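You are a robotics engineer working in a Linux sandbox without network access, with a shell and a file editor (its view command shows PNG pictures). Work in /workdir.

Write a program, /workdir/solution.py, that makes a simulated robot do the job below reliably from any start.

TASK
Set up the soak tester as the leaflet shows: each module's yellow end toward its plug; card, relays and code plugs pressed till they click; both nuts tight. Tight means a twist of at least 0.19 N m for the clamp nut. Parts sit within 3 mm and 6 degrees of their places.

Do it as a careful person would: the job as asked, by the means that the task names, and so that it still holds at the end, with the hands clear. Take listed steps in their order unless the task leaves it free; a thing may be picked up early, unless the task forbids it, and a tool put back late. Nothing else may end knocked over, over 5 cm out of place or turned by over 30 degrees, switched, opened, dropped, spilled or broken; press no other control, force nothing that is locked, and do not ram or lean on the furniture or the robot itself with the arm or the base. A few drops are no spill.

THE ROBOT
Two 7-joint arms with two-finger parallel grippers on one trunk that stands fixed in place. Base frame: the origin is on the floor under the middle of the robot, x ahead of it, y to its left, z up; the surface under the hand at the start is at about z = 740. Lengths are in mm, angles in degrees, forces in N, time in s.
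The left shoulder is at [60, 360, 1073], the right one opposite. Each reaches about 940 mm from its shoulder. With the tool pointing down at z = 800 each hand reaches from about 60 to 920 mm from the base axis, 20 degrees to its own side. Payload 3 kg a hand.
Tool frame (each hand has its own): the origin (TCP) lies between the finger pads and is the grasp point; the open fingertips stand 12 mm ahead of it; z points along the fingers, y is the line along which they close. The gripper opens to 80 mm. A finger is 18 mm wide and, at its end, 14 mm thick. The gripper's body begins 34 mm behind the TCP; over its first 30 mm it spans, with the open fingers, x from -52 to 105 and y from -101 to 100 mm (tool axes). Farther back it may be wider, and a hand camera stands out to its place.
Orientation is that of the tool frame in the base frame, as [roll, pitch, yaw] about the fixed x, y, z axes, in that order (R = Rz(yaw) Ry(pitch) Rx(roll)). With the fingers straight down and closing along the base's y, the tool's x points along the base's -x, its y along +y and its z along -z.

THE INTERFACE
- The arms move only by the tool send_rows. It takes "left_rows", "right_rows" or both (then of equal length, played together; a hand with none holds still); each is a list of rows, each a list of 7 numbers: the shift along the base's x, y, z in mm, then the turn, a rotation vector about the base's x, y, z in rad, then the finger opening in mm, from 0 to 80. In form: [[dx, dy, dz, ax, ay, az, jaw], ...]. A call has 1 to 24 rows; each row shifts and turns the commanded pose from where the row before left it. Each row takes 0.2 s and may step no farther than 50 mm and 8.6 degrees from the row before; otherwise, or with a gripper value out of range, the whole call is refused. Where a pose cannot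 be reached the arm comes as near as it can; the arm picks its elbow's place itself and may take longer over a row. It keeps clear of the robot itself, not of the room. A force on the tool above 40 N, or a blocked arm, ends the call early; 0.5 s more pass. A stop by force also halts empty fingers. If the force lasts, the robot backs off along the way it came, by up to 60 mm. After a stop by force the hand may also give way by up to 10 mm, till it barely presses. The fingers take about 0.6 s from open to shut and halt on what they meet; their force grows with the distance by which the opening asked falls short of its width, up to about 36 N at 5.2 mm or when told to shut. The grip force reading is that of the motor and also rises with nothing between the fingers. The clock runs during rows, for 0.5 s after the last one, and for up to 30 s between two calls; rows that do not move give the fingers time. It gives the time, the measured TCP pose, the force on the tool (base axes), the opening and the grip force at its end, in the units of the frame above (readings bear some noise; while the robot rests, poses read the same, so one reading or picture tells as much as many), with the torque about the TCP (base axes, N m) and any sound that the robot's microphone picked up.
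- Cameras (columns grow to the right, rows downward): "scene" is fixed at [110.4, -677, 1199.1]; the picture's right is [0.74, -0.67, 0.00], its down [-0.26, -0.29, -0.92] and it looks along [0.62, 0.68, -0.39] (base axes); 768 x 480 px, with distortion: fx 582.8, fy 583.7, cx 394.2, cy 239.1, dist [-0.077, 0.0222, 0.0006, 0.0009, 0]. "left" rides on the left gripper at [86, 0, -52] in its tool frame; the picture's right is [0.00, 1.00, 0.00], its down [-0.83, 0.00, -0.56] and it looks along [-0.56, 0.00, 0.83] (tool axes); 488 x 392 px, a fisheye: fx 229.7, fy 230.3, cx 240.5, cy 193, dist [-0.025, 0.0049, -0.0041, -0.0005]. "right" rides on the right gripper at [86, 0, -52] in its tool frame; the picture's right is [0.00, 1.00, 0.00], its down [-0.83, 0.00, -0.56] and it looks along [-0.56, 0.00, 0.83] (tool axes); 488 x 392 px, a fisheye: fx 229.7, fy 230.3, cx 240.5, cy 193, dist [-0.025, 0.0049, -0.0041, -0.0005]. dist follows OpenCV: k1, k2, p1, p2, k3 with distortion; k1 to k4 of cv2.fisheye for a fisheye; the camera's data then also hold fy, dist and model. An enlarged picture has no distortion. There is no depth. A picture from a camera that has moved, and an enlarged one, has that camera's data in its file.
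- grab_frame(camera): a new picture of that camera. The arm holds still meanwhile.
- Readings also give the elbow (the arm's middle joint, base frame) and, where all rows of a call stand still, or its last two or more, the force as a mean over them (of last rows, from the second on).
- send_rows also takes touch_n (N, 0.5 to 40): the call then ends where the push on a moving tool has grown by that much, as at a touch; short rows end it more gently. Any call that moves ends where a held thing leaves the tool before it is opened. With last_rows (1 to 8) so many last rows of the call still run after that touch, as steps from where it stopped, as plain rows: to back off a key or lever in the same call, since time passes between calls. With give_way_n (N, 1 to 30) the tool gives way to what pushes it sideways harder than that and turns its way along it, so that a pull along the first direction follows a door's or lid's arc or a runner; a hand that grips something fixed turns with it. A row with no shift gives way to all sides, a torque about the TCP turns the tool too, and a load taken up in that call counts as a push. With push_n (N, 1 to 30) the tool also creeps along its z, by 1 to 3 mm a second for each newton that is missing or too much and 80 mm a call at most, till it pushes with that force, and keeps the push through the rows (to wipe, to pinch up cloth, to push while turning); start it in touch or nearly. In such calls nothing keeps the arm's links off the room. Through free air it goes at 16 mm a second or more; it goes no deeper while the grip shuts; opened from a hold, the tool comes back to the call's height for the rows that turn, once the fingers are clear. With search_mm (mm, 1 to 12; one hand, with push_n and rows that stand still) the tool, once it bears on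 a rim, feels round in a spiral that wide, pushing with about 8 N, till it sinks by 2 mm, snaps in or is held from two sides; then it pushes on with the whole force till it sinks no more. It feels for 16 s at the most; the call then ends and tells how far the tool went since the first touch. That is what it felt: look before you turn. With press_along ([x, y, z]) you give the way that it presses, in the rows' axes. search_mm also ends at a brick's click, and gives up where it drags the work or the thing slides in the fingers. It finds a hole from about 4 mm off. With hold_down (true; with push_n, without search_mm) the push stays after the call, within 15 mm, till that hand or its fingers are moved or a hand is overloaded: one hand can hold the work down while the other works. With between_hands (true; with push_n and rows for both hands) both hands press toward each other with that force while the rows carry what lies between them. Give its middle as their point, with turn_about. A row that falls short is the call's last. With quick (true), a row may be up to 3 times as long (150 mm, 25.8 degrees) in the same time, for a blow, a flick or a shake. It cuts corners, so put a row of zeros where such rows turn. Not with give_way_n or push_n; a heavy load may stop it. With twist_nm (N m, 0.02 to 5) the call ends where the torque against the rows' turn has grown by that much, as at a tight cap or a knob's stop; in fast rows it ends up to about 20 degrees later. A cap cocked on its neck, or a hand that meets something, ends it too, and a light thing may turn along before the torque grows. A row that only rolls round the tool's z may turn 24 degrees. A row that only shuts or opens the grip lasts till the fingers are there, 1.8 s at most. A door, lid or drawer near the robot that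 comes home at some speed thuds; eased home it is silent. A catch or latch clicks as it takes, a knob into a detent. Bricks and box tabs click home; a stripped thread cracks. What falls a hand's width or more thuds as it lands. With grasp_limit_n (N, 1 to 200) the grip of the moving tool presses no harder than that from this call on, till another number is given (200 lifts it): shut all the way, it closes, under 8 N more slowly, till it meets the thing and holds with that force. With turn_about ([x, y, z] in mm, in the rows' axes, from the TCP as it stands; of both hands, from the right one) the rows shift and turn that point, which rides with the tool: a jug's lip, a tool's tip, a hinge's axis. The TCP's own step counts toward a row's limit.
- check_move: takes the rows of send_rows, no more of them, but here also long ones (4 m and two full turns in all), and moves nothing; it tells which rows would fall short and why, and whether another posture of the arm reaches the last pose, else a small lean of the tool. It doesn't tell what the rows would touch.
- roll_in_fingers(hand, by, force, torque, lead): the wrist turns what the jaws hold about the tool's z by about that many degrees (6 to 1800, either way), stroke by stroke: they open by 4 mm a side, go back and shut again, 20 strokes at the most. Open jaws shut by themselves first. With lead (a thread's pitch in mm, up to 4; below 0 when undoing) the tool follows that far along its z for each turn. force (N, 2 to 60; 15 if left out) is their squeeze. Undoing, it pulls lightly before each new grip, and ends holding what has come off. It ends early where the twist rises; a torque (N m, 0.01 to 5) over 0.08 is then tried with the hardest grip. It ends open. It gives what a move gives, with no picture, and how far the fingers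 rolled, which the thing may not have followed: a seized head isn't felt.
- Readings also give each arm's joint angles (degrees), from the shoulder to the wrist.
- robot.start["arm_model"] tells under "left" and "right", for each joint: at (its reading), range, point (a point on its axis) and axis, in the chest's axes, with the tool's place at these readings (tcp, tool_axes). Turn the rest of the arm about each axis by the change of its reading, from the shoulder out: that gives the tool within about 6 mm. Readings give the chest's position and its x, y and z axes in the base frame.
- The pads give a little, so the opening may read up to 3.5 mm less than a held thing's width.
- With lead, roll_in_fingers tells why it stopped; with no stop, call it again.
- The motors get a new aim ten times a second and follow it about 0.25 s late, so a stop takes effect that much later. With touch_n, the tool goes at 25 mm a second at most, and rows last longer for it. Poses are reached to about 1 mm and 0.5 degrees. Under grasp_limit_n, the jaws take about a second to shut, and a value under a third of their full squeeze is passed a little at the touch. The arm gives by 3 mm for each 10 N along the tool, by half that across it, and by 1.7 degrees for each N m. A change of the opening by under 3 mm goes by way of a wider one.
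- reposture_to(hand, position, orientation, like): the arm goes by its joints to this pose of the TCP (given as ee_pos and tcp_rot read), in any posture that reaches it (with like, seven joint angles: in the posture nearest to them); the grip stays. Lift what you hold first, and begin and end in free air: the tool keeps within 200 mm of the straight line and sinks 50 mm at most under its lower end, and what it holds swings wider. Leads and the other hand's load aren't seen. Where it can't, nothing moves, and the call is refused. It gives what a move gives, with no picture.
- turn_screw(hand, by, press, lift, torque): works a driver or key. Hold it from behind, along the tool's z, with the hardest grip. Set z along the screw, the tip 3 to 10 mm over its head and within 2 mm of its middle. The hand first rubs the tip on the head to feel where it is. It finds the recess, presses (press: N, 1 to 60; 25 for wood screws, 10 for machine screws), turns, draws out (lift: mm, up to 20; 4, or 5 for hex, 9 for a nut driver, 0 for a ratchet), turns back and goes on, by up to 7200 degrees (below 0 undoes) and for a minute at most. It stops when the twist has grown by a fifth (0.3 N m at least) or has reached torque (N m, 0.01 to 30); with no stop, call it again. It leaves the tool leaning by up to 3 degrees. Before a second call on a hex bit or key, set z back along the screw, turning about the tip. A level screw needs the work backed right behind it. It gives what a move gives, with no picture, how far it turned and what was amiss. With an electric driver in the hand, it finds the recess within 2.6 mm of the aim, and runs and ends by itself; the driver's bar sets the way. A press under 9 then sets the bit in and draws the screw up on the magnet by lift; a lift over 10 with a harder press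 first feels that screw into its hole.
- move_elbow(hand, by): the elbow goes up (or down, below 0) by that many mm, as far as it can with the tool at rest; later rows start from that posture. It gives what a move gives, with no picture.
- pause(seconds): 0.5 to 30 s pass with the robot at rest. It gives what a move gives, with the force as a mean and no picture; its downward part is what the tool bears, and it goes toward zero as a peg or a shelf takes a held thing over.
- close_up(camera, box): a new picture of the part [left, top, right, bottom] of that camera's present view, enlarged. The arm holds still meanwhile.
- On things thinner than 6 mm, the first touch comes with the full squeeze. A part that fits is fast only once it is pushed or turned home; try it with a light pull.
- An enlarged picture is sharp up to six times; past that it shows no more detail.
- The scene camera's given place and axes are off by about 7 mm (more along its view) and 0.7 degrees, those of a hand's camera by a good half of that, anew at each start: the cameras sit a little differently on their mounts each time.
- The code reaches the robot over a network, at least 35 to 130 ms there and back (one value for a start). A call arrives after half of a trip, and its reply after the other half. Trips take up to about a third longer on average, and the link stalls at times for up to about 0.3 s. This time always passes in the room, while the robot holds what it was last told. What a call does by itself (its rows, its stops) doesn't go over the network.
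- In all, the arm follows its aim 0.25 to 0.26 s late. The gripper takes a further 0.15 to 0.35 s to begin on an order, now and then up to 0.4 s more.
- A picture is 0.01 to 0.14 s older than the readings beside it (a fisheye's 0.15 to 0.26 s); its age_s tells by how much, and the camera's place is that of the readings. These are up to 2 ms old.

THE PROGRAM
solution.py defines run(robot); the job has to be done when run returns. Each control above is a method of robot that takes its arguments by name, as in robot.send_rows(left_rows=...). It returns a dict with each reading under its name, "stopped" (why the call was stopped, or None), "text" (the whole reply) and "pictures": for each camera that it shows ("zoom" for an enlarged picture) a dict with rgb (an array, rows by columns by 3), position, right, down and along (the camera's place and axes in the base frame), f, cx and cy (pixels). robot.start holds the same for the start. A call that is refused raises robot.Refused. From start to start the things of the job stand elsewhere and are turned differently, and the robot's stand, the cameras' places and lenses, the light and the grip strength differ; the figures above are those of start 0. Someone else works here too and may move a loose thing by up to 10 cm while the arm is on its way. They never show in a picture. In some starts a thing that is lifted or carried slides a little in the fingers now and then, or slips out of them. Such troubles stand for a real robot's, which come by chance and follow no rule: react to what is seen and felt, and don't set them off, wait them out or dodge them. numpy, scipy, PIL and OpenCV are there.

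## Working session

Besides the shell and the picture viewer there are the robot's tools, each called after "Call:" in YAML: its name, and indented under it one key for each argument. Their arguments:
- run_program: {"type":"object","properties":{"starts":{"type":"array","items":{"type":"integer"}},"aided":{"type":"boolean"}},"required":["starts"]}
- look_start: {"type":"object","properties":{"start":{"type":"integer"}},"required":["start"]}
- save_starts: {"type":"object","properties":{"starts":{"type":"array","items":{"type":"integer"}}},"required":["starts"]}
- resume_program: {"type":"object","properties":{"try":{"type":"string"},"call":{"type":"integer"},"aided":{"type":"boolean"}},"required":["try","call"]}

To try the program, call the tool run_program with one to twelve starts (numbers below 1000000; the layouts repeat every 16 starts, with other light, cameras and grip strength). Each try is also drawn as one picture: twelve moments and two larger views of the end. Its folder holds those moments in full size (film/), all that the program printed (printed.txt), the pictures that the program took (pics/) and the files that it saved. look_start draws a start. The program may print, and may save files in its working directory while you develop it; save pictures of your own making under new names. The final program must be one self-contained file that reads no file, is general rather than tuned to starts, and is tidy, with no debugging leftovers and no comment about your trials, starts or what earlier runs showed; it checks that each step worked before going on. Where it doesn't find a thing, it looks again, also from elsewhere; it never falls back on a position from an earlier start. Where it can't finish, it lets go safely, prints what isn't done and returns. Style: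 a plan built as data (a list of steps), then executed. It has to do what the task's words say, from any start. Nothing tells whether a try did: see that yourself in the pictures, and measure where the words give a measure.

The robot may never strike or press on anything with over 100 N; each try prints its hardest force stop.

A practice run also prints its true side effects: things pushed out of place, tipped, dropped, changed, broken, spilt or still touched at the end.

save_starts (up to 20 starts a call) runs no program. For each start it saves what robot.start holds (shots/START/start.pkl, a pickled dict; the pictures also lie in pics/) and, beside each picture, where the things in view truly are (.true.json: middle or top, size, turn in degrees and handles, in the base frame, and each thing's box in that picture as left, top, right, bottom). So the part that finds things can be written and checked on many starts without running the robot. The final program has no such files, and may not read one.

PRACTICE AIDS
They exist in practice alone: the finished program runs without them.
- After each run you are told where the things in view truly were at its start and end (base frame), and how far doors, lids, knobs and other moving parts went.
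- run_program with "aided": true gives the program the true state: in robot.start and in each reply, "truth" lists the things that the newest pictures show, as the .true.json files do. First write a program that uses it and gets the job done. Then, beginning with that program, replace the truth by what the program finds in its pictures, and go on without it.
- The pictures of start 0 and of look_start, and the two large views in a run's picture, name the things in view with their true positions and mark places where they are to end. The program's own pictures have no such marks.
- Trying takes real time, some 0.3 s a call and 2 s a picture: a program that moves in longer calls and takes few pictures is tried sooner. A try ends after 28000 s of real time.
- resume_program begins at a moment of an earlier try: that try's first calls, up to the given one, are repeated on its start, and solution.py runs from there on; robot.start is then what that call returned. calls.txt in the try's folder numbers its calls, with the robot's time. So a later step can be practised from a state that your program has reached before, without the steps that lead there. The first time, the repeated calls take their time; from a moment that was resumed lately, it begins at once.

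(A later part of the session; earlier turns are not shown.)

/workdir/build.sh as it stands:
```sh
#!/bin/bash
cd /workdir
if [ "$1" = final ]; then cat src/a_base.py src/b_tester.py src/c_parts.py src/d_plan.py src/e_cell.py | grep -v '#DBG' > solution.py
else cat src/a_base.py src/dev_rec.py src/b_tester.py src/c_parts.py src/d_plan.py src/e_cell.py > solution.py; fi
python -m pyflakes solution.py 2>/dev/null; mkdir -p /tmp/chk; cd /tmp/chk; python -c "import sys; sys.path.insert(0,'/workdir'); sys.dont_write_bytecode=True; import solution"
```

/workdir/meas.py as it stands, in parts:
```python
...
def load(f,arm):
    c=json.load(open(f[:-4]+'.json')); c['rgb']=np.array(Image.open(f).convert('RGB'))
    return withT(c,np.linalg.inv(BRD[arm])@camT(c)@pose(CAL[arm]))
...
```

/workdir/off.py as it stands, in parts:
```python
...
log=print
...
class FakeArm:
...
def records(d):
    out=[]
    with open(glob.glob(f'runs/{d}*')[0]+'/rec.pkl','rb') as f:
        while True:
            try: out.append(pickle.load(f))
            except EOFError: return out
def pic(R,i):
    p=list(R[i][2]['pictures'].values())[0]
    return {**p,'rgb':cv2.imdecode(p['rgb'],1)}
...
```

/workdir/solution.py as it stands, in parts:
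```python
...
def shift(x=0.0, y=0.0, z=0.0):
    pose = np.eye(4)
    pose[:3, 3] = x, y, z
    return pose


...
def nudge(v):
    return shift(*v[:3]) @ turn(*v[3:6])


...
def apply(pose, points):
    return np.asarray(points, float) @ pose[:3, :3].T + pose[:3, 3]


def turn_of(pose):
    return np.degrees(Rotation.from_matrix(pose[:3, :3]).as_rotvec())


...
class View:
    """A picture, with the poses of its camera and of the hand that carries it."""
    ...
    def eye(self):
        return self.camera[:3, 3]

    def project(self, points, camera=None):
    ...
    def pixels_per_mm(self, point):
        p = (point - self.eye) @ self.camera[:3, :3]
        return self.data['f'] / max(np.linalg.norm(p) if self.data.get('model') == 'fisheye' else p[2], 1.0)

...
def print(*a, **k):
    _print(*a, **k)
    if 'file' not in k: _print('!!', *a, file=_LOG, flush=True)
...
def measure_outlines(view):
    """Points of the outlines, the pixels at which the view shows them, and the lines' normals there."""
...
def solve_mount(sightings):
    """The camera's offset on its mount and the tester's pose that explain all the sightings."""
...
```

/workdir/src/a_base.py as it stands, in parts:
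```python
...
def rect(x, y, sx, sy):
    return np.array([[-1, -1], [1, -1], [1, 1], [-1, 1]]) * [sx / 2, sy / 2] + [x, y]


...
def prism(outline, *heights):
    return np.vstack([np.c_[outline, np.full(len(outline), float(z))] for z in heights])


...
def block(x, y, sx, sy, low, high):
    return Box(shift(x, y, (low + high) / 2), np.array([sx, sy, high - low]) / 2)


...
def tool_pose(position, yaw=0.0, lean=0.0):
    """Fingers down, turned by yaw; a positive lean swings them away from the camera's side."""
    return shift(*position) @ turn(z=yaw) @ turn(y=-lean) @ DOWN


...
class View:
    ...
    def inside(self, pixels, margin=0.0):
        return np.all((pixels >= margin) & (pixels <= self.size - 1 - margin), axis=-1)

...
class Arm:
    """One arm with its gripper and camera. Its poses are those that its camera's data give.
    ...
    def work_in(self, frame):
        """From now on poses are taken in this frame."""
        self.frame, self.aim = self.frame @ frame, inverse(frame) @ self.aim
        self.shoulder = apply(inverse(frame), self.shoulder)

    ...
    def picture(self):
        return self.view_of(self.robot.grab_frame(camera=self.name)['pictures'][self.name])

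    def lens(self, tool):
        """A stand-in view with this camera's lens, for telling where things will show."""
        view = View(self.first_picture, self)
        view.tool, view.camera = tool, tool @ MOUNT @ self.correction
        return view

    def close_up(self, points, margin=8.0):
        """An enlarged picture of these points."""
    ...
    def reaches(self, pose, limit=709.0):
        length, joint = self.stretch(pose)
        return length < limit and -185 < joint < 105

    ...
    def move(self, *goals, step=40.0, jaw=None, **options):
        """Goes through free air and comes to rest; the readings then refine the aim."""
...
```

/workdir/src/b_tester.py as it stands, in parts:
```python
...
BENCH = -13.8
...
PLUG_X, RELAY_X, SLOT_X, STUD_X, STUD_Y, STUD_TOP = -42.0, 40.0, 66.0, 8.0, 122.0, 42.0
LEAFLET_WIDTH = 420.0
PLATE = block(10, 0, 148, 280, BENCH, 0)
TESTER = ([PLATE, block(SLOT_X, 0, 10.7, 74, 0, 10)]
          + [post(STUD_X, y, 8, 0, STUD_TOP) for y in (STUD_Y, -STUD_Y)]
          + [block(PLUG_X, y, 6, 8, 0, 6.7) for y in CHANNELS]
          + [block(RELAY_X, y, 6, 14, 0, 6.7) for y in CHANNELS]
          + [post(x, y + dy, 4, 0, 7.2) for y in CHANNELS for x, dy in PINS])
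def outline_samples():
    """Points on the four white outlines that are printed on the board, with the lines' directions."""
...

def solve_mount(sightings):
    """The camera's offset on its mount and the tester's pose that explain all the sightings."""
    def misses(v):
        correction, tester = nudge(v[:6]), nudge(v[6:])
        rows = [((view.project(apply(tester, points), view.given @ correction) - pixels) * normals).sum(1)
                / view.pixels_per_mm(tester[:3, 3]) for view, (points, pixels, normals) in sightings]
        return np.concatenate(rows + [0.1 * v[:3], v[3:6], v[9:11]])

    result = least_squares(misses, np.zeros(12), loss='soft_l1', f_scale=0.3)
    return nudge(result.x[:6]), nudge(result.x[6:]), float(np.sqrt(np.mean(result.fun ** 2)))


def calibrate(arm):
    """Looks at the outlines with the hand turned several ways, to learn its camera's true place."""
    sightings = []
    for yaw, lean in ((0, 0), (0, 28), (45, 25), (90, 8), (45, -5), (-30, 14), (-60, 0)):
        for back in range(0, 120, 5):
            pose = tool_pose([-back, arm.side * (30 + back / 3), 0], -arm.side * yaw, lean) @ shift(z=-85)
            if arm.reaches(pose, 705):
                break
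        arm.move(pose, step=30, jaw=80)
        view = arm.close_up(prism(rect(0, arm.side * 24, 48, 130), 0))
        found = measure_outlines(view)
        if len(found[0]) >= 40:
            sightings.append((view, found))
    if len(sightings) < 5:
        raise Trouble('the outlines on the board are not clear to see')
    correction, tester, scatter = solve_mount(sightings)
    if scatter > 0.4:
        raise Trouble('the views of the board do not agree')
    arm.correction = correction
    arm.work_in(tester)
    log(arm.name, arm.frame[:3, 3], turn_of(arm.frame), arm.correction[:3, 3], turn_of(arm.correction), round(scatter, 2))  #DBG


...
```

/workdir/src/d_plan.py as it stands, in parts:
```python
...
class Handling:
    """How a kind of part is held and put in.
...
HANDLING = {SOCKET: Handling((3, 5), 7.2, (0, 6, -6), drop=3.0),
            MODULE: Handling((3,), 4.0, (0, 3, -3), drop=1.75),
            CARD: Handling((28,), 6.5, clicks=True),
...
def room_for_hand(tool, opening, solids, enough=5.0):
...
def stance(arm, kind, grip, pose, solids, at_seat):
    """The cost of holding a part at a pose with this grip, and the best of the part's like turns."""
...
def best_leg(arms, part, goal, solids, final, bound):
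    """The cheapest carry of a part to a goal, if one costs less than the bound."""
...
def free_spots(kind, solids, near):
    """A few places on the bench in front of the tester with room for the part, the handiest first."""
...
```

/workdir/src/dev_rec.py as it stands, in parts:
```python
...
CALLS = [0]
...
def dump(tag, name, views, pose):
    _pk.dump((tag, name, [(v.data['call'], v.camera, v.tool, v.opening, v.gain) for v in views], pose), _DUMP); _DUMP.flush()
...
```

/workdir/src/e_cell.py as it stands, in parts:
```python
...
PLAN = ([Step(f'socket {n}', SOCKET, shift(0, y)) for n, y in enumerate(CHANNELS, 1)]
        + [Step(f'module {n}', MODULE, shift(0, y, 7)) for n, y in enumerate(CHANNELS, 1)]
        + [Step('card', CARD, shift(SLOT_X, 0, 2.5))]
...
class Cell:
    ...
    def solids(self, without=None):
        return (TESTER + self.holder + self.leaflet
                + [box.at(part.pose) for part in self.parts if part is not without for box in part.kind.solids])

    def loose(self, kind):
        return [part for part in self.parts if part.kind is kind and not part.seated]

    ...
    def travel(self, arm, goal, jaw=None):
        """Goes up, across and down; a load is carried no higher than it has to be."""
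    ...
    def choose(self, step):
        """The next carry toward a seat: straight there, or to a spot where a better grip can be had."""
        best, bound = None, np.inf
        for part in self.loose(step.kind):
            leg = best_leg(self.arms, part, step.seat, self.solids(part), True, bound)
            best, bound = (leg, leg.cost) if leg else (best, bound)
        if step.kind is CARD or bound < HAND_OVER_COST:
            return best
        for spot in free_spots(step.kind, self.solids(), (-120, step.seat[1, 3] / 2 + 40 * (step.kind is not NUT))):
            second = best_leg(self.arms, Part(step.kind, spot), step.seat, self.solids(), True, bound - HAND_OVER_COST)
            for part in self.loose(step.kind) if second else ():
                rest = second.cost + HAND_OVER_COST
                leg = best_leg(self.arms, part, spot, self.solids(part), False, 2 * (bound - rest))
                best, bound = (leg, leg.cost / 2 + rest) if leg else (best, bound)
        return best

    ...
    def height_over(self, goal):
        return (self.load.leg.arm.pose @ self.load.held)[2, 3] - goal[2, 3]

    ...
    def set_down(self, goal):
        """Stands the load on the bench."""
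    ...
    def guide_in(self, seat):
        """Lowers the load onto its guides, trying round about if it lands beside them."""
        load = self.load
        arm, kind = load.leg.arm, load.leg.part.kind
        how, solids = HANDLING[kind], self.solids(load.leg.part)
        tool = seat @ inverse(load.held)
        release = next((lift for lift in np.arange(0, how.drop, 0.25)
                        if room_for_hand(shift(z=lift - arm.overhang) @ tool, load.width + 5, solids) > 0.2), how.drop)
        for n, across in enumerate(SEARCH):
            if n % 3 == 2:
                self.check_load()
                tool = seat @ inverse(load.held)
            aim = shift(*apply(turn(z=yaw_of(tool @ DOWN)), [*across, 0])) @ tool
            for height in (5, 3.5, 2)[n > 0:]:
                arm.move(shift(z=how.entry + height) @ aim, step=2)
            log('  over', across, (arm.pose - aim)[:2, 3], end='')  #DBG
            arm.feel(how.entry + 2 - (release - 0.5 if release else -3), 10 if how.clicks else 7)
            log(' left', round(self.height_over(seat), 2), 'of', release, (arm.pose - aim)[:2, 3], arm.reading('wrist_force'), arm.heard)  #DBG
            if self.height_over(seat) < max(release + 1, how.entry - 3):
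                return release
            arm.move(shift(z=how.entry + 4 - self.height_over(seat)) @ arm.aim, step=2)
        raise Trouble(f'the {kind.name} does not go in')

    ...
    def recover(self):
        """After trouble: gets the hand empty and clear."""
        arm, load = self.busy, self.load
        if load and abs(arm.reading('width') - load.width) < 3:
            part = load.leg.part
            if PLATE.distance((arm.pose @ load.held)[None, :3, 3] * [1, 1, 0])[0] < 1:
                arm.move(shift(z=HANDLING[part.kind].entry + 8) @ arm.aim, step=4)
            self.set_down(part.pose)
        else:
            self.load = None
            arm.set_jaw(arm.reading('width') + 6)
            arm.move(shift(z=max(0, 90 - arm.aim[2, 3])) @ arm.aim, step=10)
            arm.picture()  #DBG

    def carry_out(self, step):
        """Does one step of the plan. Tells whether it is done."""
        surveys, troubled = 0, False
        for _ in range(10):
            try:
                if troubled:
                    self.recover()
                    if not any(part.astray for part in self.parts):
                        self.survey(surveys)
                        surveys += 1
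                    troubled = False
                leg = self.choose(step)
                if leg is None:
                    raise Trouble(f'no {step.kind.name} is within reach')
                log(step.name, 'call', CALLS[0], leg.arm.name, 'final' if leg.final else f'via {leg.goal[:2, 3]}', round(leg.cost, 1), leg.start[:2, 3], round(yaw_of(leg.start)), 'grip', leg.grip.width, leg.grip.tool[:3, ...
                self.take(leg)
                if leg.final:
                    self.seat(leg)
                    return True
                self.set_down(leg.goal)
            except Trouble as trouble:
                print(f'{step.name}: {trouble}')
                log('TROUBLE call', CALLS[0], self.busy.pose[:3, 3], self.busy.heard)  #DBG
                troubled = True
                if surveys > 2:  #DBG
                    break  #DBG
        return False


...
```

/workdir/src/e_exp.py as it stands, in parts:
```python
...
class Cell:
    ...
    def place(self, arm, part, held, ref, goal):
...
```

```bash
cd /workdir; ./lg 013 | head -120
```

```text
== /workdir/runs/013_start0
left [780.25 -50.59 753.22] [ 0.09 0.02 -0.09] [0.26 2.99 6.05] [ 0.08 -0.09 0.05] 0.14
overhang 0.67
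right [779.48 -50.78 753.45] [0.01 0.01 0.26] [-1.42 -3.38 2.21] [-0.34 0.51 -0.35] 0.11
overhang 1.2
survey 0 {} [array([278.84, -14.58])]
socket 1 call 62 left final 3.6 [-166.11 68.39] 15 grip 32 [-6. 0. 16.14] [ 0. -8. 0.]
 seen 3 [-0.43 -0.11 0.01] 0.92 z -13.7
 grip 31.1 [-0.02 0.08 0.01] [ 0.02 -0. -0.15] 0.99
 hand [-0. 0.01 0.01] [ 0.01 -0. -0.02] 1.0 31.1
 over (0, 0) [ 0.04 -0.1 ] left 0.23 of 0.0 [ 0.25 -0.21] [-0.1 0.4 0.1] 
 seated [ 0.07 -0.31 0.23] [-0.13 0.16 -0.21] 1.0
socket 2 call 84 right final 14.2 [-94.97 165.04] -32 grip 46 [ 0. 6. 19.02] [ 13. -13. 89.]
 seen 3 [-0.4 -0.61 0.01] 0.83 z -13.9
 grip 45.2 [ 0.21 -0.13 -0.03] [-0.03 -0. -0.1 ] 1.0
!! socket 2: the right arm was stopped: stopped in row 7 (right hand): the held thing left the tool; the commanded pose is now the measured one
TROUBLE call 97 [-88.33 84.81 33.55] 
survey 0 {} [array([278.84, -14.58])]
socket 2 call 117 left final 14.3 [-92.57 249.88] -152 grip 46 [ 0. 0. 19.89] [-24. 24. 88.]
 seen 3 [-0.03 -0.03 0.07] 1.0 z -14.2
 grip 45.1 [0.03 0.01 0.78] [ 0.14 0. -0.08] 1.0
 hand [-0.01 0. -0.06] [0.04 0. 0.03] 1.0 45.0
 over (0, 0) [0.05 0.36] left 1.6 of 2.0 [0.25 0.25] [-0.5 -0.2 -0.3] 
 seated [-0.13 0.45 0.64] [-0.16 0.07 0.09] 1.0
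socket 3 call 140 left via [-190. 80.] 1.8 [-97.34 156.25] -26 grip 32 [ 0. 0. 15.] [0. 0. 0.]
 seen 3 [-0.33 0.11 -0.09] 0.99 z -13.9
 grip 31.2 [ 0.02 0.05 -0.2 ] [ 0.05 -0. 0.03] 1.0
 hand [-0. -0.03 -0.03] [ 0.07 -0. 0.02] 1.0 31.2
 down -0.17
socket 3 call 157 right final 8.1 [-190. 80.] 0 grip 46 [ 0. 0. 17.6] [ 3. -3. 90.]
 seen 3 [-0.03 0.09 0.14] 1.0 z -14.1
 grip 45.2 [ 0.04 -0. -0.01] [-0.15 -0. 0.05] 0.99
 hand [ 0.03 -0. -0.07] [-0.08 -0. -0.06] 0.92 45.2
 over (0, 0) [0.43 0.36] left 1.55 of 2.25 [ 0.13 -0.04] [0.2 0.8 0.3] 
 seated [ 0.54 0.02 -0.21] [0.33 0.26 0.27] 1.0
socket 4 call 180 left via [-190. 60.] 2.2 [ 42.07 203.89] 26 grip 32 [ 0. 0. 15.6] [ 0. -4. 0.]
 seen 3 [-0.02 -0.05 -0.17] 1.0 z -14.4
 grip 31.5 [-0.03 0.06 0.37] [0.07 0. 0.04] 1.0
 hand [-0. -0.01 -0. ] [0.03 0. 0.01] 1.0 31.5
 down 0.07
socket 4 call 198 right final 8.1 [-190. 60.] 0 grip 46 [ 0. 0. 17.6] [ 3. -3. 90.]
 seen 3 [ 0.01 -0.05 0.03] 1.0 z -14.3
 grip 45.3 [ 0.06 -0. 0.24] [-0.08 -0. -0.1 ] 1.0
 hand [ 0.06 -0. -0.11] [-0.05 -0. -0.19] 0.8 45.3
 over (0, 0) [-0.18 0.19] left 5.77 of 1.0 [ 0.22 -0.11] [-0.2 -0.4 0.1] 
 over (1.1, 0) [-0.08 -0.01] left 0.37 of 1.0 [-0.08 -0.51] [-0.1 -1. 0.7] 
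 seated [-0.09 0.43 0. ] [ 0.19 0.16 -0.34] 1.0
module 1 call 225 left final 7.8 [-97.17 399.43] -9 grip 15 [ 0. 0. 15.6] [ 0. -4. 0.]
 seen 3 [ 0.01 -0. -0.01] 0.69 z -14.3
!! module 1: the module is not where it was
TROUBLE call 233 [-97.12 400.14 18.66] 
survey 0 {} [array([278.84, -14.58])]
module 1 call 253 left final 7.9 [ 9.08 423.74] -23 grip 15 [ 0. 0. 15.6] [ 0. -4. 0.]
 seen 3 [-0.02 -0.02 -0.01] 0.91 z -13.8
 grip 13.8 [0.03 0.09 0.14] [-0.01 -0. 0.04] 1.0
 hand [-0. -0.03 -0.32] [ 0.04 -0. -0.07] 1.0 13.8
 over (0, 0) [0.21 0.37] left 1.45 of 1.5 [0.41 0.06] [-1.3 -0.5 0.1] 
 seated [0.19 0.13 1.56] [ 0.17 -0.09 0.68] 1.0
!! module 1: the module does not lie right
TROUBLE call 277 [ 10.81 122.26 128.11] 
module 1 call 280 left final 7.9 [-160.01 329.35] -32 grip 15 [ 0. 0. 15.6] [ 0. -4. 0.]
 seen 3 [-0.11 -0.11 -0.29] 0.99 z -14.3
 grip 13.6 [0.04 0.07 0.71] [ 0.01 -0. -0.04] 1.0
 hand [-0. -0.04 -0.11] [ 0.05 -0. -0.17] 1.0 13.6
 over (0, 0) [0.5 0.3] left 10.22 of 1.75 [0.9 0. ] [-0.1 0.1 2. ] 
 over (1.1, 0) [ 0.1 -0.29] left 10.32 of 1.75 [-0.1 0.01] [ 0.6 -1.1 2.4] 
 hand [-0. 0.02 -0.02] [ 0.02 -0. -0.03] 1.0 13.6
 over (-1.1, 0) [ 1. -0.08] left 10.19 of 1.75 [-0.4 0.22] [0.3 1. 3.3] 
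 over (0, 0.9) [-0.11 -0.07] left 10.19 of 1.75 [ 0.49 -0.47] [0.6 0.7 2.9] 
 over (0, -0.9) [0.4 0.63] left 10.09 of 1.75 [0.8 0.13] [ 0.1 -0.4 2.3] 
 hand [-0. -0.01 -0.01] [ 0.02 -0. -0.03] 1.0 13.6
 over (2.2, 0) [ 0.41 -0.37] left 10.19 of 1.75 [ 0.11 -0.27] [ 0. -0.6 2.6] 
 over (-2.2, 0) [ 0.71 -0.4 ] left 9.89 of 1.75 [0.31 0.4 ] [ 0.2 -0.9 4. ] 
 over (1.2, 1.1) [ 0.4 -0.18] left 10.09 of 1.75 [ 0.2 -0.18] [ 0.8 -0.2 2.9] 
 hand [-0. 0.01 -0.02] [ 0. -0. 0.05] 1.0 13.6
 over (-1.2, -1.1) [ 0.89 -0.19] left 10.07 of 1.75 [-0.01 0.01] [ 0.5 -1. 3.4] 
 over (1.2, -1.1) [ 0.09 -0.38] left 10.07 of 1.75 [ 0.19 -0.48] [0.1 0.7 4. ] 
 over (-1.2, 1.1) [ 0.68 -0.99] left 10.07 of 1.75 [ 0.28 -0.69] [0.1 0.8 2.6] 
 hand [-0. -0. 0.02] [-0.01 -0. 0.04] 1.0 13.6
 over (3.3, 0) [-0.33 -0.37] left 10.09 of 1.75 [ 0.17 -0.87] [-0.3 0.1 3.4] 
 over (-3.3, 0) [ 0.57 -0.2 ] left 9.99 of 1.75 [-0.73 -0.2 ] [ 0.8 -0.2 4.8] 
!! module 1: the module does not go in
TROUBLE call 354 [-3.1 71.42 32.55] 
 hand [-0.01 -0.01 -0.04] [ 0. -0. 0.02] 1.0 13.6
 down 0.42
module 1 call 361 left final 8.3 [-40.17 323.63] 34 grip 15 [ 0. 0. 15.6] [ 0. -4. 0.]
 seen 3 [-0.01 -0.13 -0.21] 0.99 z -14.3
 grip 13.9 [-0.05 0.08 0.39] [ 0.04 0. -0.06] 1.0
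 hand [-0. 0.02 -0.9 ] [ 0.02 -0. -0.03] 0.98 13.9
 over (0, 0) [ 0.98 -0.14] left 10.11 of 0.5 [0.48 0.56] [ 0.2 -0.3 2.5] 
 over (1.1, 0) [ 0.48 -0.54] left 10.01 of 0.5 [ 0.68 -0.54] [ 0.5 -0.2 3.4] 
 hand [-0. -0.04 0.01] [ 0.02 -0. -0.06] 1.0 13.9
 over (-1.1, 0) [0.87 0.03] left 9.83 of 0.5 [0.57 0.23] [0.6 0. 1.8] 
 over (0, 0.9) [ 0.57 -0.37] left 10.13 of 0.5 [ 0.87 -0.37] [0.1 0.6 2.9] 
 over (0, -0.9) [0.67 0.03] left 10.03 of 0.5 [ 1.27 -0.27] [ 0.6 -0.7 2.6] 
 hand [-0. 0. 0.02] [ 0.02 -0. -0.01] 1.0 13.9
 over (2.2, 0) [ 0.26 -0.96] left 10.04 of 0.5 [ 0.06 -0.66] [0.7 0.4 2.9] 
 over (-2.2, 0) [ 1.46 -0.18] left 10.14 of 0.5 [ 0.96 -0.08] [0.1 0.2 2.2] 
 over (1.2, 1.1) [-0.04 -0.66] left 9.84 of 0.5 [ 0.56 -0.96] [ 0.4 -0.1 2.7] 
 hand [-0. 0.01 0.02] [ 0.02 -0. 0.03] 1.0 13.9
 over (-1.2, -1.1) [ 0.37 -0.24] left 9.87 of 0.5 [ 0.47 -0.04] [ 0.6 -0.3 2.9] 
 over (1.2, -1.1) [ 0.37 -0.43] left 10.08 of 0.5 [ 0.57 -0.53] [ 0.3 -1.2 3. ] 
 over (-1.2, 1.1) [ 0.56 -0.74] left 9.87 of 0.5 [ 0.36 -0.54] [ 0.3 -0.5 2.7] 
 hand [-0. -0.01 0.03] [ 0.02 -0. 0.03] 1.0 13.9
 over (3.3, 0) [ 0.06 -0.74] left 9.93 of 0.5 [ 0.36 -1.04] [-0.4 0.3 2.7] 
 over (-3.3, 0) [ 0.75 -0.36] left 9.92 of 0.5 [ 0.35 -0.26] [ 0.8 -0.3 2.7] 
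!! module 1: the module does not go in
TROUBLE call 432 [-3.31 72.02 33.89] 
 hand [-0. 0. 0.] [ 0.02 -0. 0.01] 1.0 13.9
 down 0.29
module 1 call 439 left final 8.4 [-159.87 329.27] -31 grip 15 [ 0. 0. 15.6] [ 0. -4. 0.]
 seen 3 [-0.01 -0.02 0. ] 0.99 z -14.2
 grip 13.8 [0.04 0.06 0.46] [ 0.01 -0. -0.05] 1.0
 hand [-0. -0. -0.06] [ 0.05 -0. -0.13] 0.99 13.8
 over (0, 0) [ 0.41 -0.4 ] left 10.26 of 1.75 [-0.19 -0.1 ] [1.2 0.3 1.9] 
 over (1.1, 0) [ 0.21 -0.6 ] left 10.06 of 1.75 [ 0.51 -0.3 ] [-0.2 0.3 1. ] 
 hand [-0. 0. 0.02] [ 0.04 -0. -0.06] 1.0 13.8
 over (-1.1, 0) [0.72 0.3 ] left 10.18 of 1.75 [0.52 0.5 ] [-1.4 -0.3 0.9] 
 over (0, 0.9) [ 0.12 -0.2 ] left 10.18 of 1.75 [-0.28 -0.1 ] [-0.5 0. 1.8] 
 over (0, -0.9) [0.53 0.4 ] left 9.88 of 1.75 [1.13 0.2 ] [ 0.3 -0.1 3.3] 
```

```bash
cd /workdir && ./lg 013 | tail -n +121 | grep -v over | grep -v hand; ls -la --time-style=full-iso runs/010_start*/calls.txt runs/009*/calls.txt runs/012*/{solution.py,calls.txt} runs/013*/{solution.py,calls.txt,log.txt}| cut -c30-; ls runs/013*/pics | wc -l; cat > t.py <<'E'
from off import *
for d in ('011','012','013'):
  R=records(d)
  for a in ('left','right'):
    idx=[i for i in range(0,45) if R[i][0]=='close_up' and R[i][1]['camera']==a]
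    A=FakeArm(np.eye(4),shift(780,-50,754),np.ones(3))
    vs=[View(pic(R,i),A) for i in idx]
    S=[(v,measure_outlines(v)) for v in vs]
    c,t,s=solve_mount(S)
    print(d,a,c[:3,3],turn_of(c),t[:3,3],turn_of(t),round(s,2),[len(x[1][0]) for x in S])
    out=[]
    for v,(p,q,n) in S:
        cam=v.given@c
        f=lambda x: ((v.project(apply(t,p),cam@nudge(x))-q)*n).sum(1)/v.pixels_per_mm(t[:3,3])
        r=least_squares(lambda x: f(np.r_[x,0,0,0]),np.zeros(3),loss='soft_l1',f_scale=.1); r2=least_squares(f,np.zeros(6),loss='soft_l1',f_scale=.1)
        print('     ',r.x,round(np.std(r.fun),3),'  free',r2.x,round(np.std(r2.fun),3))
E
python t.py
```

```text
!! module 1: the module does not go in
TROUBLE call 512 [-3.82 71.97 32.03] 
 down 0.08
module 1 call 519 left final 8.4 [-159.12 328.9 ] -31 grip 15 [ 0. 0. 15.6] [ 0. -4. 0.]
 seen 3 [-0.05 0.01 0. ] 0.99 z -14.1
 grip 13.7 [0.1 0.16 0.67] [ 0.03 -0. -0.09] 1.0
!! module 1: the module does not go in
TROUBLE call 591 [-3.15 71.89 32.32] 
 down 0.17
module 1 call 598 left final 8.3 [-158.77 329.1 ] -31 grip 15 [ 0. 0. 15.6] [ 0. -4. 0.]
 seen 3 [-0.03 -0.06 0.13] 0.99 z -14.1
 grip 13.9 [0.06 0.09 0.7 ] [0.01 0. 0.1 ] 1.0
TROUBLE call 610 [-76.51 197.6 43.67] 
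module 1 call 613 left final 8.3 [-158.24 328.89] -32 grip 15 [ 0. 0. 15.6] [ 0. -4. 0.]
!! module 1: the module is not where it was
TROUBLE call 615 [-72.63 333.55 62.96] 
module 1 call 618 left final 8.3 [-158.24 328.89] -32 grip 15 [ 0. 0. 15.6] [ 0. -4. 0.]
!! module 1: the module is not where it was
TROUBLE call 620 [-72.52 334.44 64.16] 
module 1 call 623 left final 8.3 [-158.24 328.89] -32 grip 15 [ 0. 0. 15.6] [ 0. -4. 0.]
!! module 1: the module is not where it was
TROUBLE call 625 [-72.32 334.93 64.07] 
!! not done: module 1
2 1970-01-01 00:00:00.000000000 +0000 runs/009_start0/calls.txt
2 1970-01-01 00:00:00.000000000 +0000 runs/009_start1/calls.txt
2 1970-01-01 00:00:00.000000000 +0000 runs/010_start10/calls.txt
6 1970-01-01 00:00:00.000000000 +0000 runs/010_start12/calls.txt
2 1970-01-01 00:00:00.000000000 +0000 runs/010_start15/calls.txt
2 1970-01-01 00:00:00.000000000 +0000 runs/010_start2/calls.txt
2 1970-01-01 00:00:00.000000000 +0000 runs/010_start3/calls.txt
5 1970-01-01 00:00:00.000000000 +0000 runs/010_start4/calls.txt
4 1970-01-01 00:00:00.000000000 +0000 runs/010_start5/calls.txt
5 1970-01-01 00:00:00.000000000 +0000 runs/010_start6/calls.txt
2 1970-01-01 00:00:00.000000000 +0000 runs/010_start7/calls.txt
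4 1970-01-01 00:00:00.000000000 +0000 runs/010_start9/calls.txt
0 1970-01-01 00:00:00.000000000 +0000 runs/012_start0/calls.txt
4 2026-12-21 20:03:42.038831050 +0000 runs/012_start0/solution.py
2 1970-01-01 00:00:00.000000000 +0000 runs/013_start0/calls.txt
8 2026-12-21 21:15:57.102544528 +0000 runs/013_start0/log.txt
9 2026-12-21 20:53:54.689754856 +0000 runs/013_start0/solution.py
324Traceback (most recent call last):
  File "/workdir/t.py", line 7, in <module>
    vs=[View(pic(R,i),A) for i in idx]
             ~~~^^^^^
  File "/workdir/off.py", line 45, in pic
    return {**p,'rgb':cv2.imdecode(p['rgb'],1)}
                      ~~~~~~~~~~~~^^^^^^^^^^^^
cv2.error: OpenCV(4.12.0) /io/opencv/modules/imgcodecs/src/loadsave.cpp:1268: error: (-215:Assertion failed) buf.checkVector(1, CV_8U) > 0 in function 'imdecode_'
```

```bash
cd /workdir && sed -i "s/('011','012','013')/('012','013')/" t.py; python t.py; ls -la --time-style=full-iso runs/010_start*/{survey.pkl,solution.py} | cut -c30-; du -sh runs; df -h /workdir | tail -1
```

```text
012 left [0.52 2.98 6.11] [ 0.08 -0.21  0.08] [ 0.15 -0.67 -0.77] [ 0.06  0.08 -0.17] 0.15 [132, 135, 155, 119, 145, 127, 129]
      [-0.05 -0.2  -0.19] 0.053   free [-0.41 -0.08 -0.3   0.04  0.12  0.07] 0.018
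      [-0.18  0.24 -0.29] 0.057   free [-0.5   0.05 -0.31 -0.07  0.1   0.03] 0.044
      [ 0.01 -0.1   0.15] 0.031   free [-0.13 -0.1   0.15  0.    0.05 -0.03] 0.015
      [ 0.15 -0.04 -0.17] 0.038   free [ 0.18 -0.11 -0.13 -0.03 -0.   -0.07] 0.011
      [-0.08  0.   -0.02] 0.019   free [-0.31  0.1  -0.09  0.03  0.06 -0.02] 0.008
      [ 0.03 -0.07  0.03] 0.055   free [-0.46 -0.01  0.01  0.02  0.17  0.09] 0.03
      [ 0.12  0.16 -0.07] 0.049   free [-0.58  0.01 -0.19 -0.06  0.25  0.06] 0.022
012 right [ 0.09 -2.21  1.17] [-0.16 -0.02 -0.1 ] [-0.22 -0.64  0.45] [-0.03  0.02 -0.2 ] 0.1 [124, 128, 139, 120, 135, 126, 130]
      [-0.13 -0.02  0.13] 0.031   free [-0.31 -0.18  0.17 -0.06  0.06  0.04] 0.017
      [0.11 0.04 0.19] 0.069   free [-0.03 -0.35  0.26 -0.15  0.05 -0.04] 0.053
      [ 0.07 -0.09  0.08] 0.027   free [-0.12 -0.15  0.2  -0.02  0.07  0.03] 0.016
      [-0.09  0.03  0.03] 0.048   free [-0.48 -0.22  0.15 -0.09  0.14  0.04] 0.021
      [ 0.08 -0.05 -0.04] 0.045   free [-0.28 -0.1   0.07 -0.01  0.12  0.09] 0.011
      [ 0.12  0.15 -0.15] 0.028   free [ 0.11 -0.04 -0.13 -0.07  0.01  0.  ] 0.023
      [-0.1   0.04 -0.14] 0.018   free [-0.11 -0.15 -0.13 -0.07  0.01  0.02] 0.015
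013 left [0.26 2.99 6.05] [ 0.08 -0.09  0.05] [ 0.25 -0.59 -0.78] [ 0.09  0.03 -0.09] 0.14 [135, 134, 156, 119, 145, 127, 129]
      [-0.04 -0.09 -0.09] 0.042   free [-0.31 -0.24 -0.12 -0.05  0.09  0.03] 0.029
      [-0.15  0.3  -0.22] 0.055   free [-0.32  0.01 -0.23 -0.11  0.05  0.03] 0.044
      [ 0.05 -0.12  0.18] 0.016   free [-0.01 -0.14  0.16 -0.01  0.02  0.01] 0.015
      [ 0.09 -0.05 -0.1 ] 0.025   free [ 0.17 -0.13 -0.08 -0.03 -0.02 -0.06] 0.009
      [-0.05  0.01 -0.03] 0.028   free [-0.28  0.07 -0.06  0.01  0.06 -0.04] 0.009
      [-0.06 -0.04  0.07] 0.044   free [-0.4  -0.18  0.08 -0.05  0.11  0.04] 0.03
      [0.14 0.04 0.08] 0.042   free [-0.28 -0.32  0.02 -0.12  0.15  0.01] 0.022
013 right [-1.43 -3.39  2.21] [-0.34  0.51 -0.35] [-0.52 -0.78 -0.56] [0.01 0.01 0.27] 0.12 [124, 129, 139, 119, 136, 122, 130]
      [ 0.09 -0.06 -0.06] 0.059   free [ 0.69  0.34 -0.19  0.14 -0.2  -0.07] 0.017
      [-0.1  -0.08 -0.33] 0.058   free [ 0.06  0.01 -0.36  0.03 -0.06  0.01] 0.057
      [-0.2   0.13 -0.28] 0.03   free [-0.05  0.39 -0.45  0.09 -0.05  0.04] 0.02
      [-0.02 -0.12  0.39] 0.024   free [ 0.13  0.06  0.31  0.06 -0.05 -0.03] 0.012
      [ 0.13  0.02 -0.01] 0.054   free [ 0.61  0.4  -0.22  0.12 -0.16 -0.05] 0.011
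      [ 0.01 -0.07  0.03] 0.046   free [ 0.36  0.25  0.01  0.12 -0.13 -0.01] 0.02
      [0.   0.08 0.  ] 0.038   free [ 0.64  0.49 -0.01  0.15 -0.23 -0.1 ] 0.017
362 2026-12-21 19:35:57.400563548 +0000 runs/010_start10/solution.py
563 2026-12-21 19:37:07.870544528 +0000 runs/010_start10/survey.pkl
362 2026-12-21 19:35:52.389777082 +0000 runs/010_start12/solution.py
563 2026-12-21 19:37:03.182544528 +0000 runs/010_start12/survey.pkl
362 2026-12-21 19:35:55.847904222 +0000 runs/010_start15/solution.py
563 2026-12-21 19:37:05.646544528 +0000 runs/010_start15/survey.pkl
362 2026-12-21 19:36:22.705230432 +0000 runs/010_start2/solution.py
563 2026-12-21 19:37:25.182544528 +0000 runs/010_start2/survey.pkl
362 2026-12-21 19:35:28.790085388 +0000 runs/010_start3/solution.py
563 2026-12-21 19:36:44.766544528 +0000 runs/010_start3/survey.pkl
362 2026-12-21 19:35:54.244558973 +0000 runs/010_start4/solution.py
563 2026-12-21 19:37:07.662544528 +0000 runs/010_start4/survey.pkl
362 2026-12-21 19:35:28.147983559 +0000 runs/010_start5/solution.py
563 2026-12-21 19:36:48.874544528 +0000 runs/010_start5/survey.pkl
362 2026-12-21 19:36:18.960792873 +0000 runs/010_start6/solution.py
563 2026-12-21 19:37:24.310544528 +0000 runs/010_start6/survey.pkl
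362 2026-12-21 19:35:27.570544528 +0000 runs/010_start7/solution.py
563 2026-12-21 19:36:48.786544528 +0000 runs/010_start7/survey.pkl
362 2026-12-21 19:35:27.946868230 +0000 runs/010_start9/solution.py
563 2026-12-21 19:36:45.338544528 +0000 runs/010_start9/survey.pkl
830M	runs
/dev/vda        252G  2.3G   79G   3% /
```

```bash
cd /workdir && python - <<'E'
s=open('src/b_tester.py').read()
old=s[s.index("def solve_mount"):s.index("    if len(sightings) < 5:")]
s=s.replace(old,'''def solve_mount(sightings):
    """The camera's offset on its mount and the tester's pose that explain all the sightings.

    Each picture's given place is allowed a small error of its own. Also tells how large those are.
    """
    def misses(v):
        correction, tester = nudge(v[:6]), nudge(v[6:12])
        rows = [((view.project(apply(tester, points), shift(*error) @ view.given @ correction) - pixels) * normals)
                .sum(1) / view.pixels_per_mm(tester[:3, 3])
                for (view, (points, pixels, normals)), error in zip(sightings, v[12:].reshape(-1, 3))]
        return np.concatenate(rows + [0.02 * v[:3], 0.2 * v[3:6], 0.5 * v[9:11], v[12:]])

    v = least_squares(misses, np.zeros(12 + 3 * len(sightings)), loss='soft_l1', f_scale=0.3).x
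    return nudge(v[:6]), nudge(v[6:12]), float(np.sqrt(np.mean(v[12:] ** 2)))


def calibrate(arm):
    """Looks at the outlines from several places and angles, to learn the camera's true place."""
    sightings = []
    for aside, distance, yaw, lean in CALIBRATION:
        for back in range(0, 150, 5):
            pose = tool_pose([-back, arm.side * (aside + back / 4), 0], -arm.side * yaw, lean) @ shift(z=-distance)
            if arm.reaches(pose, 705):
                break
        arm.move(pose, step=30, jaw=80)
        view = arm.close_up(prism(rect(0, arm.side * np.clip(aside, -24, 24), 48, 130), 0))
        found = measure_outlines(view)
        if len(found[0]) >= 40:
            sightings.append((view, found))
''').replace("len(sightings) < 5","len(sightings) < 7").replace("if scatter > 0.4:","if scatter > 0.5:")
s=s.replace("LEAFLET_WIDTH = 420.0\n","""LEAFLET_WIDTH = 420.0
CALIBRATION = ((30, 180, 0, 5), (130, 90, 0, 0), (30, 85, 0, 30), (-80, 90, 0, 15), (-30, 85, 45, 25), (10, 85, 90, 8),
               (80, 85, 45, -5), (120, 90, 0, 25), (30, 85, -30, 14), (50, 85, -60, 0))
""")
s=s.replace("round(scatter, 2))  #DBG","round(scatter, 2), len(sightings))  #DBG")
open('src/b_tester.py','w').write(s)
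s=open('src/d_plan.py').read()
s=s.replace("MODULE: Handling((3,), 4.0, (0, 3, -3), drop=1.75),","MODULE: Handling((2.8,), 2.8, (0, 3, -3), drop=0.75),")
open('src/d_plan.py','w').write(s)
s=open('src/e_cell.py').read()
s=s.replace("MODULE, shift(0, y, 7))","MODULE, shift(0, y, 8.2))")
s=s.replace("""        for part in self.loose(step.kind):
            leg = best_leg(self.arms, part, step.seat,""","""        parts = [part for part in self.loose(step.kind) if part.astray] or self.loose(step.kind)
        for part in parts:
            leg = best_leg(self.arms, part, step.seat,""").replace("for part in self.loose(step.kind) if second else ():","for part in parts if second else ():")
s=s.replace("""            if self.height_over(seat) < max(release + 1, how.entry - 3):
                return release""","""            if self.height_over(seat) < max(min(release + 1, how.entry - 1.4), how.entry - 3):
                return release""")
s=s.replace("""            self.set_down(part.pose)
        else:""","""            spots = [part.pose] * bool(part.pose[2, 3] < BENCH + 8) + free_spots(part.kind, self.solids(), arm.aim[:2, 3])
            stances = [stance(arm, part.kind, load.leg.grip, spot, self.solids(part), False)[1] for spot in spots]
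            self.set_down(next((pose for pose in stances if pose is not None), part.pose))
        else:""")
s=s.replace("""            arm.picture()  #DBG
""","""            if load:  #DBG
                log('LOST', load.leg.part.kind.name, 'from', load.leg.start[:3, 3], 'stop', arm.aim[:3, 3], 'call', CALLS[0], arm.heard)  #DBG
                mid = (load.leg.start[:3, 3] + arm.aim[:3, 3]) / 2  #DBG
                vs = []  #DBG
                for dy in (60, -60):  #DBG
                    p = tool_pose([min(mid[0], -20), mid[1] + dy, 130], 0, 10)  #DBG
                    if arm.reaches(p):  #DBG
                        self.travel(arm, p, jaw=80)  #DBG
                        vs += [arm.picture(), arm.close_up(prism(rect(*mid[:2], 130, 130), BENCH))]  #DBG
                dump('lost', load.leg.part.kind.name, vs, load.leg.start)  #DBG
""")
s=s.replace("""        surveys, troubled = 0, False
        for _ in range(10):""","""        surveys, troubled = 0, False
        for _ in range(6):""")
open('src/e_cell.py','w').write(s)
E
./build.sh; cat > t.py <<'E'
from off import *
for d in ('012','013'):
  R=records(d)
  for a in ('left','right'):
    idx=[i for i in range(0,62) if R[i][0]=='close_up' and R[i][1]['camera']==a][:7]
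    A=FakeArm(np.eye(4),shift(780,-50,754),np.ones(3))
    vs=[View(pic(R,i),A) for i in idx]
    S=[(v,measure_outlines(v)) for v in vs]
    t0=time.time(); c,t,s=solve_mount(S)
    print(d,a,c[:3,3],turn_of(c),t[:3,3],turn_of(t),round(s,2),round(time.time()-t0,1))
import json
class Rb: start=R[0][2]
for a in ('left','right'):
  for X,Y in ((780,-50),(820,-130),(820,130)):
    arm=Arm(Rb,a); arm.work_in(shift(X,Y,754)); o=[]
    for aside, distance, yaw, lean in CALIBRATION:
        for back in range(0, 150, 5):
            pose = tool_pose([-back, arm.side * (aside + back / 4), 0], -arm.side * yaw, lean) @ shift(z=-distance)
            if arm.reaches(pose, 705): break
        L=arm.lens(pose); o.append((back,int(L.inside(L.project(outline_samples()[0]),10).sum())))
    print(a,X,Y,o)
E
python t.py; grep -h "^left\|^right" runs/010*/printed.txt | cut -c1-60 | head -20
```

```text
012 left [0.17 2.71 6.08] [ 0.   -0.08  0.04] [ 0.21 -0.61 -0.83] [ 0.01  0.   -0.11] 0.13 0.7
012 right [-0.51 -2.63  1.41] [-0.26  0.19 -0.18] [-0.33 -0.69  0.24] [ 0.01 -0.   -0.03] 0.1 0.6
013 left [0.21 2.71 6.09] [ 0.   -0.07  0.04] [ 0.24 -0.57 -0.81] [ 0.02 -0.   -0.1 ] 0.12 0.6
013 right [-0.71 -2.84  1.79] [-0.26  0.25 -0.23] [-0.34 -0.77 -0.11] [ 0.   -0.    0.04] 0.14 0.5
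left [779.  -54.  753.6] [779.68 -50.45 752.77] [-0.02  0.  
right [782.  -52.  753.6] [779.86 -49.88 752.92] [-0.06 -0.0
left [783.  -56.  753.6] [779.82 -50.05 753.7 ] [-0.04 -0.04
right [780.  -49.  753.6] [780.4  -49.95 754.36] [0.09 0.   
left [782.  -53.  753.6] [780.31 -49.75 752.3 ] [ 0.1  -0.09
right [779.  -56.  753.6] [780.31 -50.49 752.88] [ 0.12 -0.1
left [782.  -50.  753.6] [779.78 -50.68 752.91] [ 0.05  0.12
right [781.  -54.  753.6] [779.83 -49.86 753.47] [-0.05  0. 
left [781.  -49.  753.6] [780.39 -50.01 753.08] [-0.02 -0.1 
right [775.01 -50.1  753.6 ] [780.49 -50.87 754.32] [-0.08 -
left [777.  -57.  753.6] [780.16 -50.49 753.42] [ 0.17 -0.07
right [783.39 -48.68 753.6 ] [779.55 -50.26 753.87] [ 0.12  
left [780.  -55.  753.6] [780.04 -50.19 752.74] [0.24 0.05 0
right [783.  -54.  753.6] [779.6  -49.75 753.68] [ 0.02 -0.0
left [771.  -60.  753.6] [780.52 -50.5  753.33] [-0.02 -0.06
right [777.  -57.  753.6] [780.   -50.85 753.7 ] [ 0.05 -0.1
left [776.  -48.  753.6] [779.69 -50.03 751.83] [0.06 0.01 0
right [780.  -49.  753.6] [780.58 -49.61 753.67] [ 0.01  0.0
left [775.  -49.  753.6] [779.66 -50.67 751.9 ] [-0.1  -0.02
right [779.  -51.  753.6] [779.34 -49.79 753.4 ] [ 0.04  0.0Traceback (most recent call last):
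  File "/workdir/t.py", line 15, in <module>
    arm=Arm(Rb,a); arm.work_in(shift(X,Y,754)); o=[]
  File "<string>", line 276, in __init__
  File "<string>", line 294, in view_of
  File "<string>", line 154, in __init__
ValueError: operands could not be broadcast together with shapes (78320,) (3,) 
```

```bash
cd /workdir && cat > t.py <<'E'
from off import *
class Rb: start=pickle.load(open('shots/0/start.pkl','rb'))
for a in ('left','right'):
    arm=Arm(Rb,a); arm.work_in(shift(780,-50,754)); o=[]
    for aside, distance, yaw, lean in CALIBRATION:
        for back in range(0, 150, 5):
            pose = tool_pose([-back, arm.side * (aside + back / 4), 0], -arm.side * yaw, lean) @ shift(z=-distance)
            if arm.reaches(pose, 705): break
        L=arm.lens(pose); o.append((back,int(L.inside(L.project(outline_samples()[0]),10).sum()),round(pose[2,3]),round(room_for_hand(pose,80,TESTER+[block(140,0,60,600,BENCH,40)],50))))
    print(a,o)
E
python t.py
```

```text
left [(0, 160, 179, 50), (0, 160, 90, 46), (0, 160, 74, 50), (25, 160, 87, 50), (0, 160, 77, 50), (15, 160, 84, 50), (25, 160, 85, 31), (0, 160, 82, 50), (0, 160, 82, 50), (15, 158, 85, 50)]
right [(0, 160, 179, 50), (0, 160, 90, 46), (0, 160, 74, 50), (0, 160, 87, 39), (0, 160, 77, 50), (0, 160, 84, 50), (0, 160, 85, 36), (0, 160, 82, 50), (0, 160, 82, 50), (0, 153, 85, 50)]
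```

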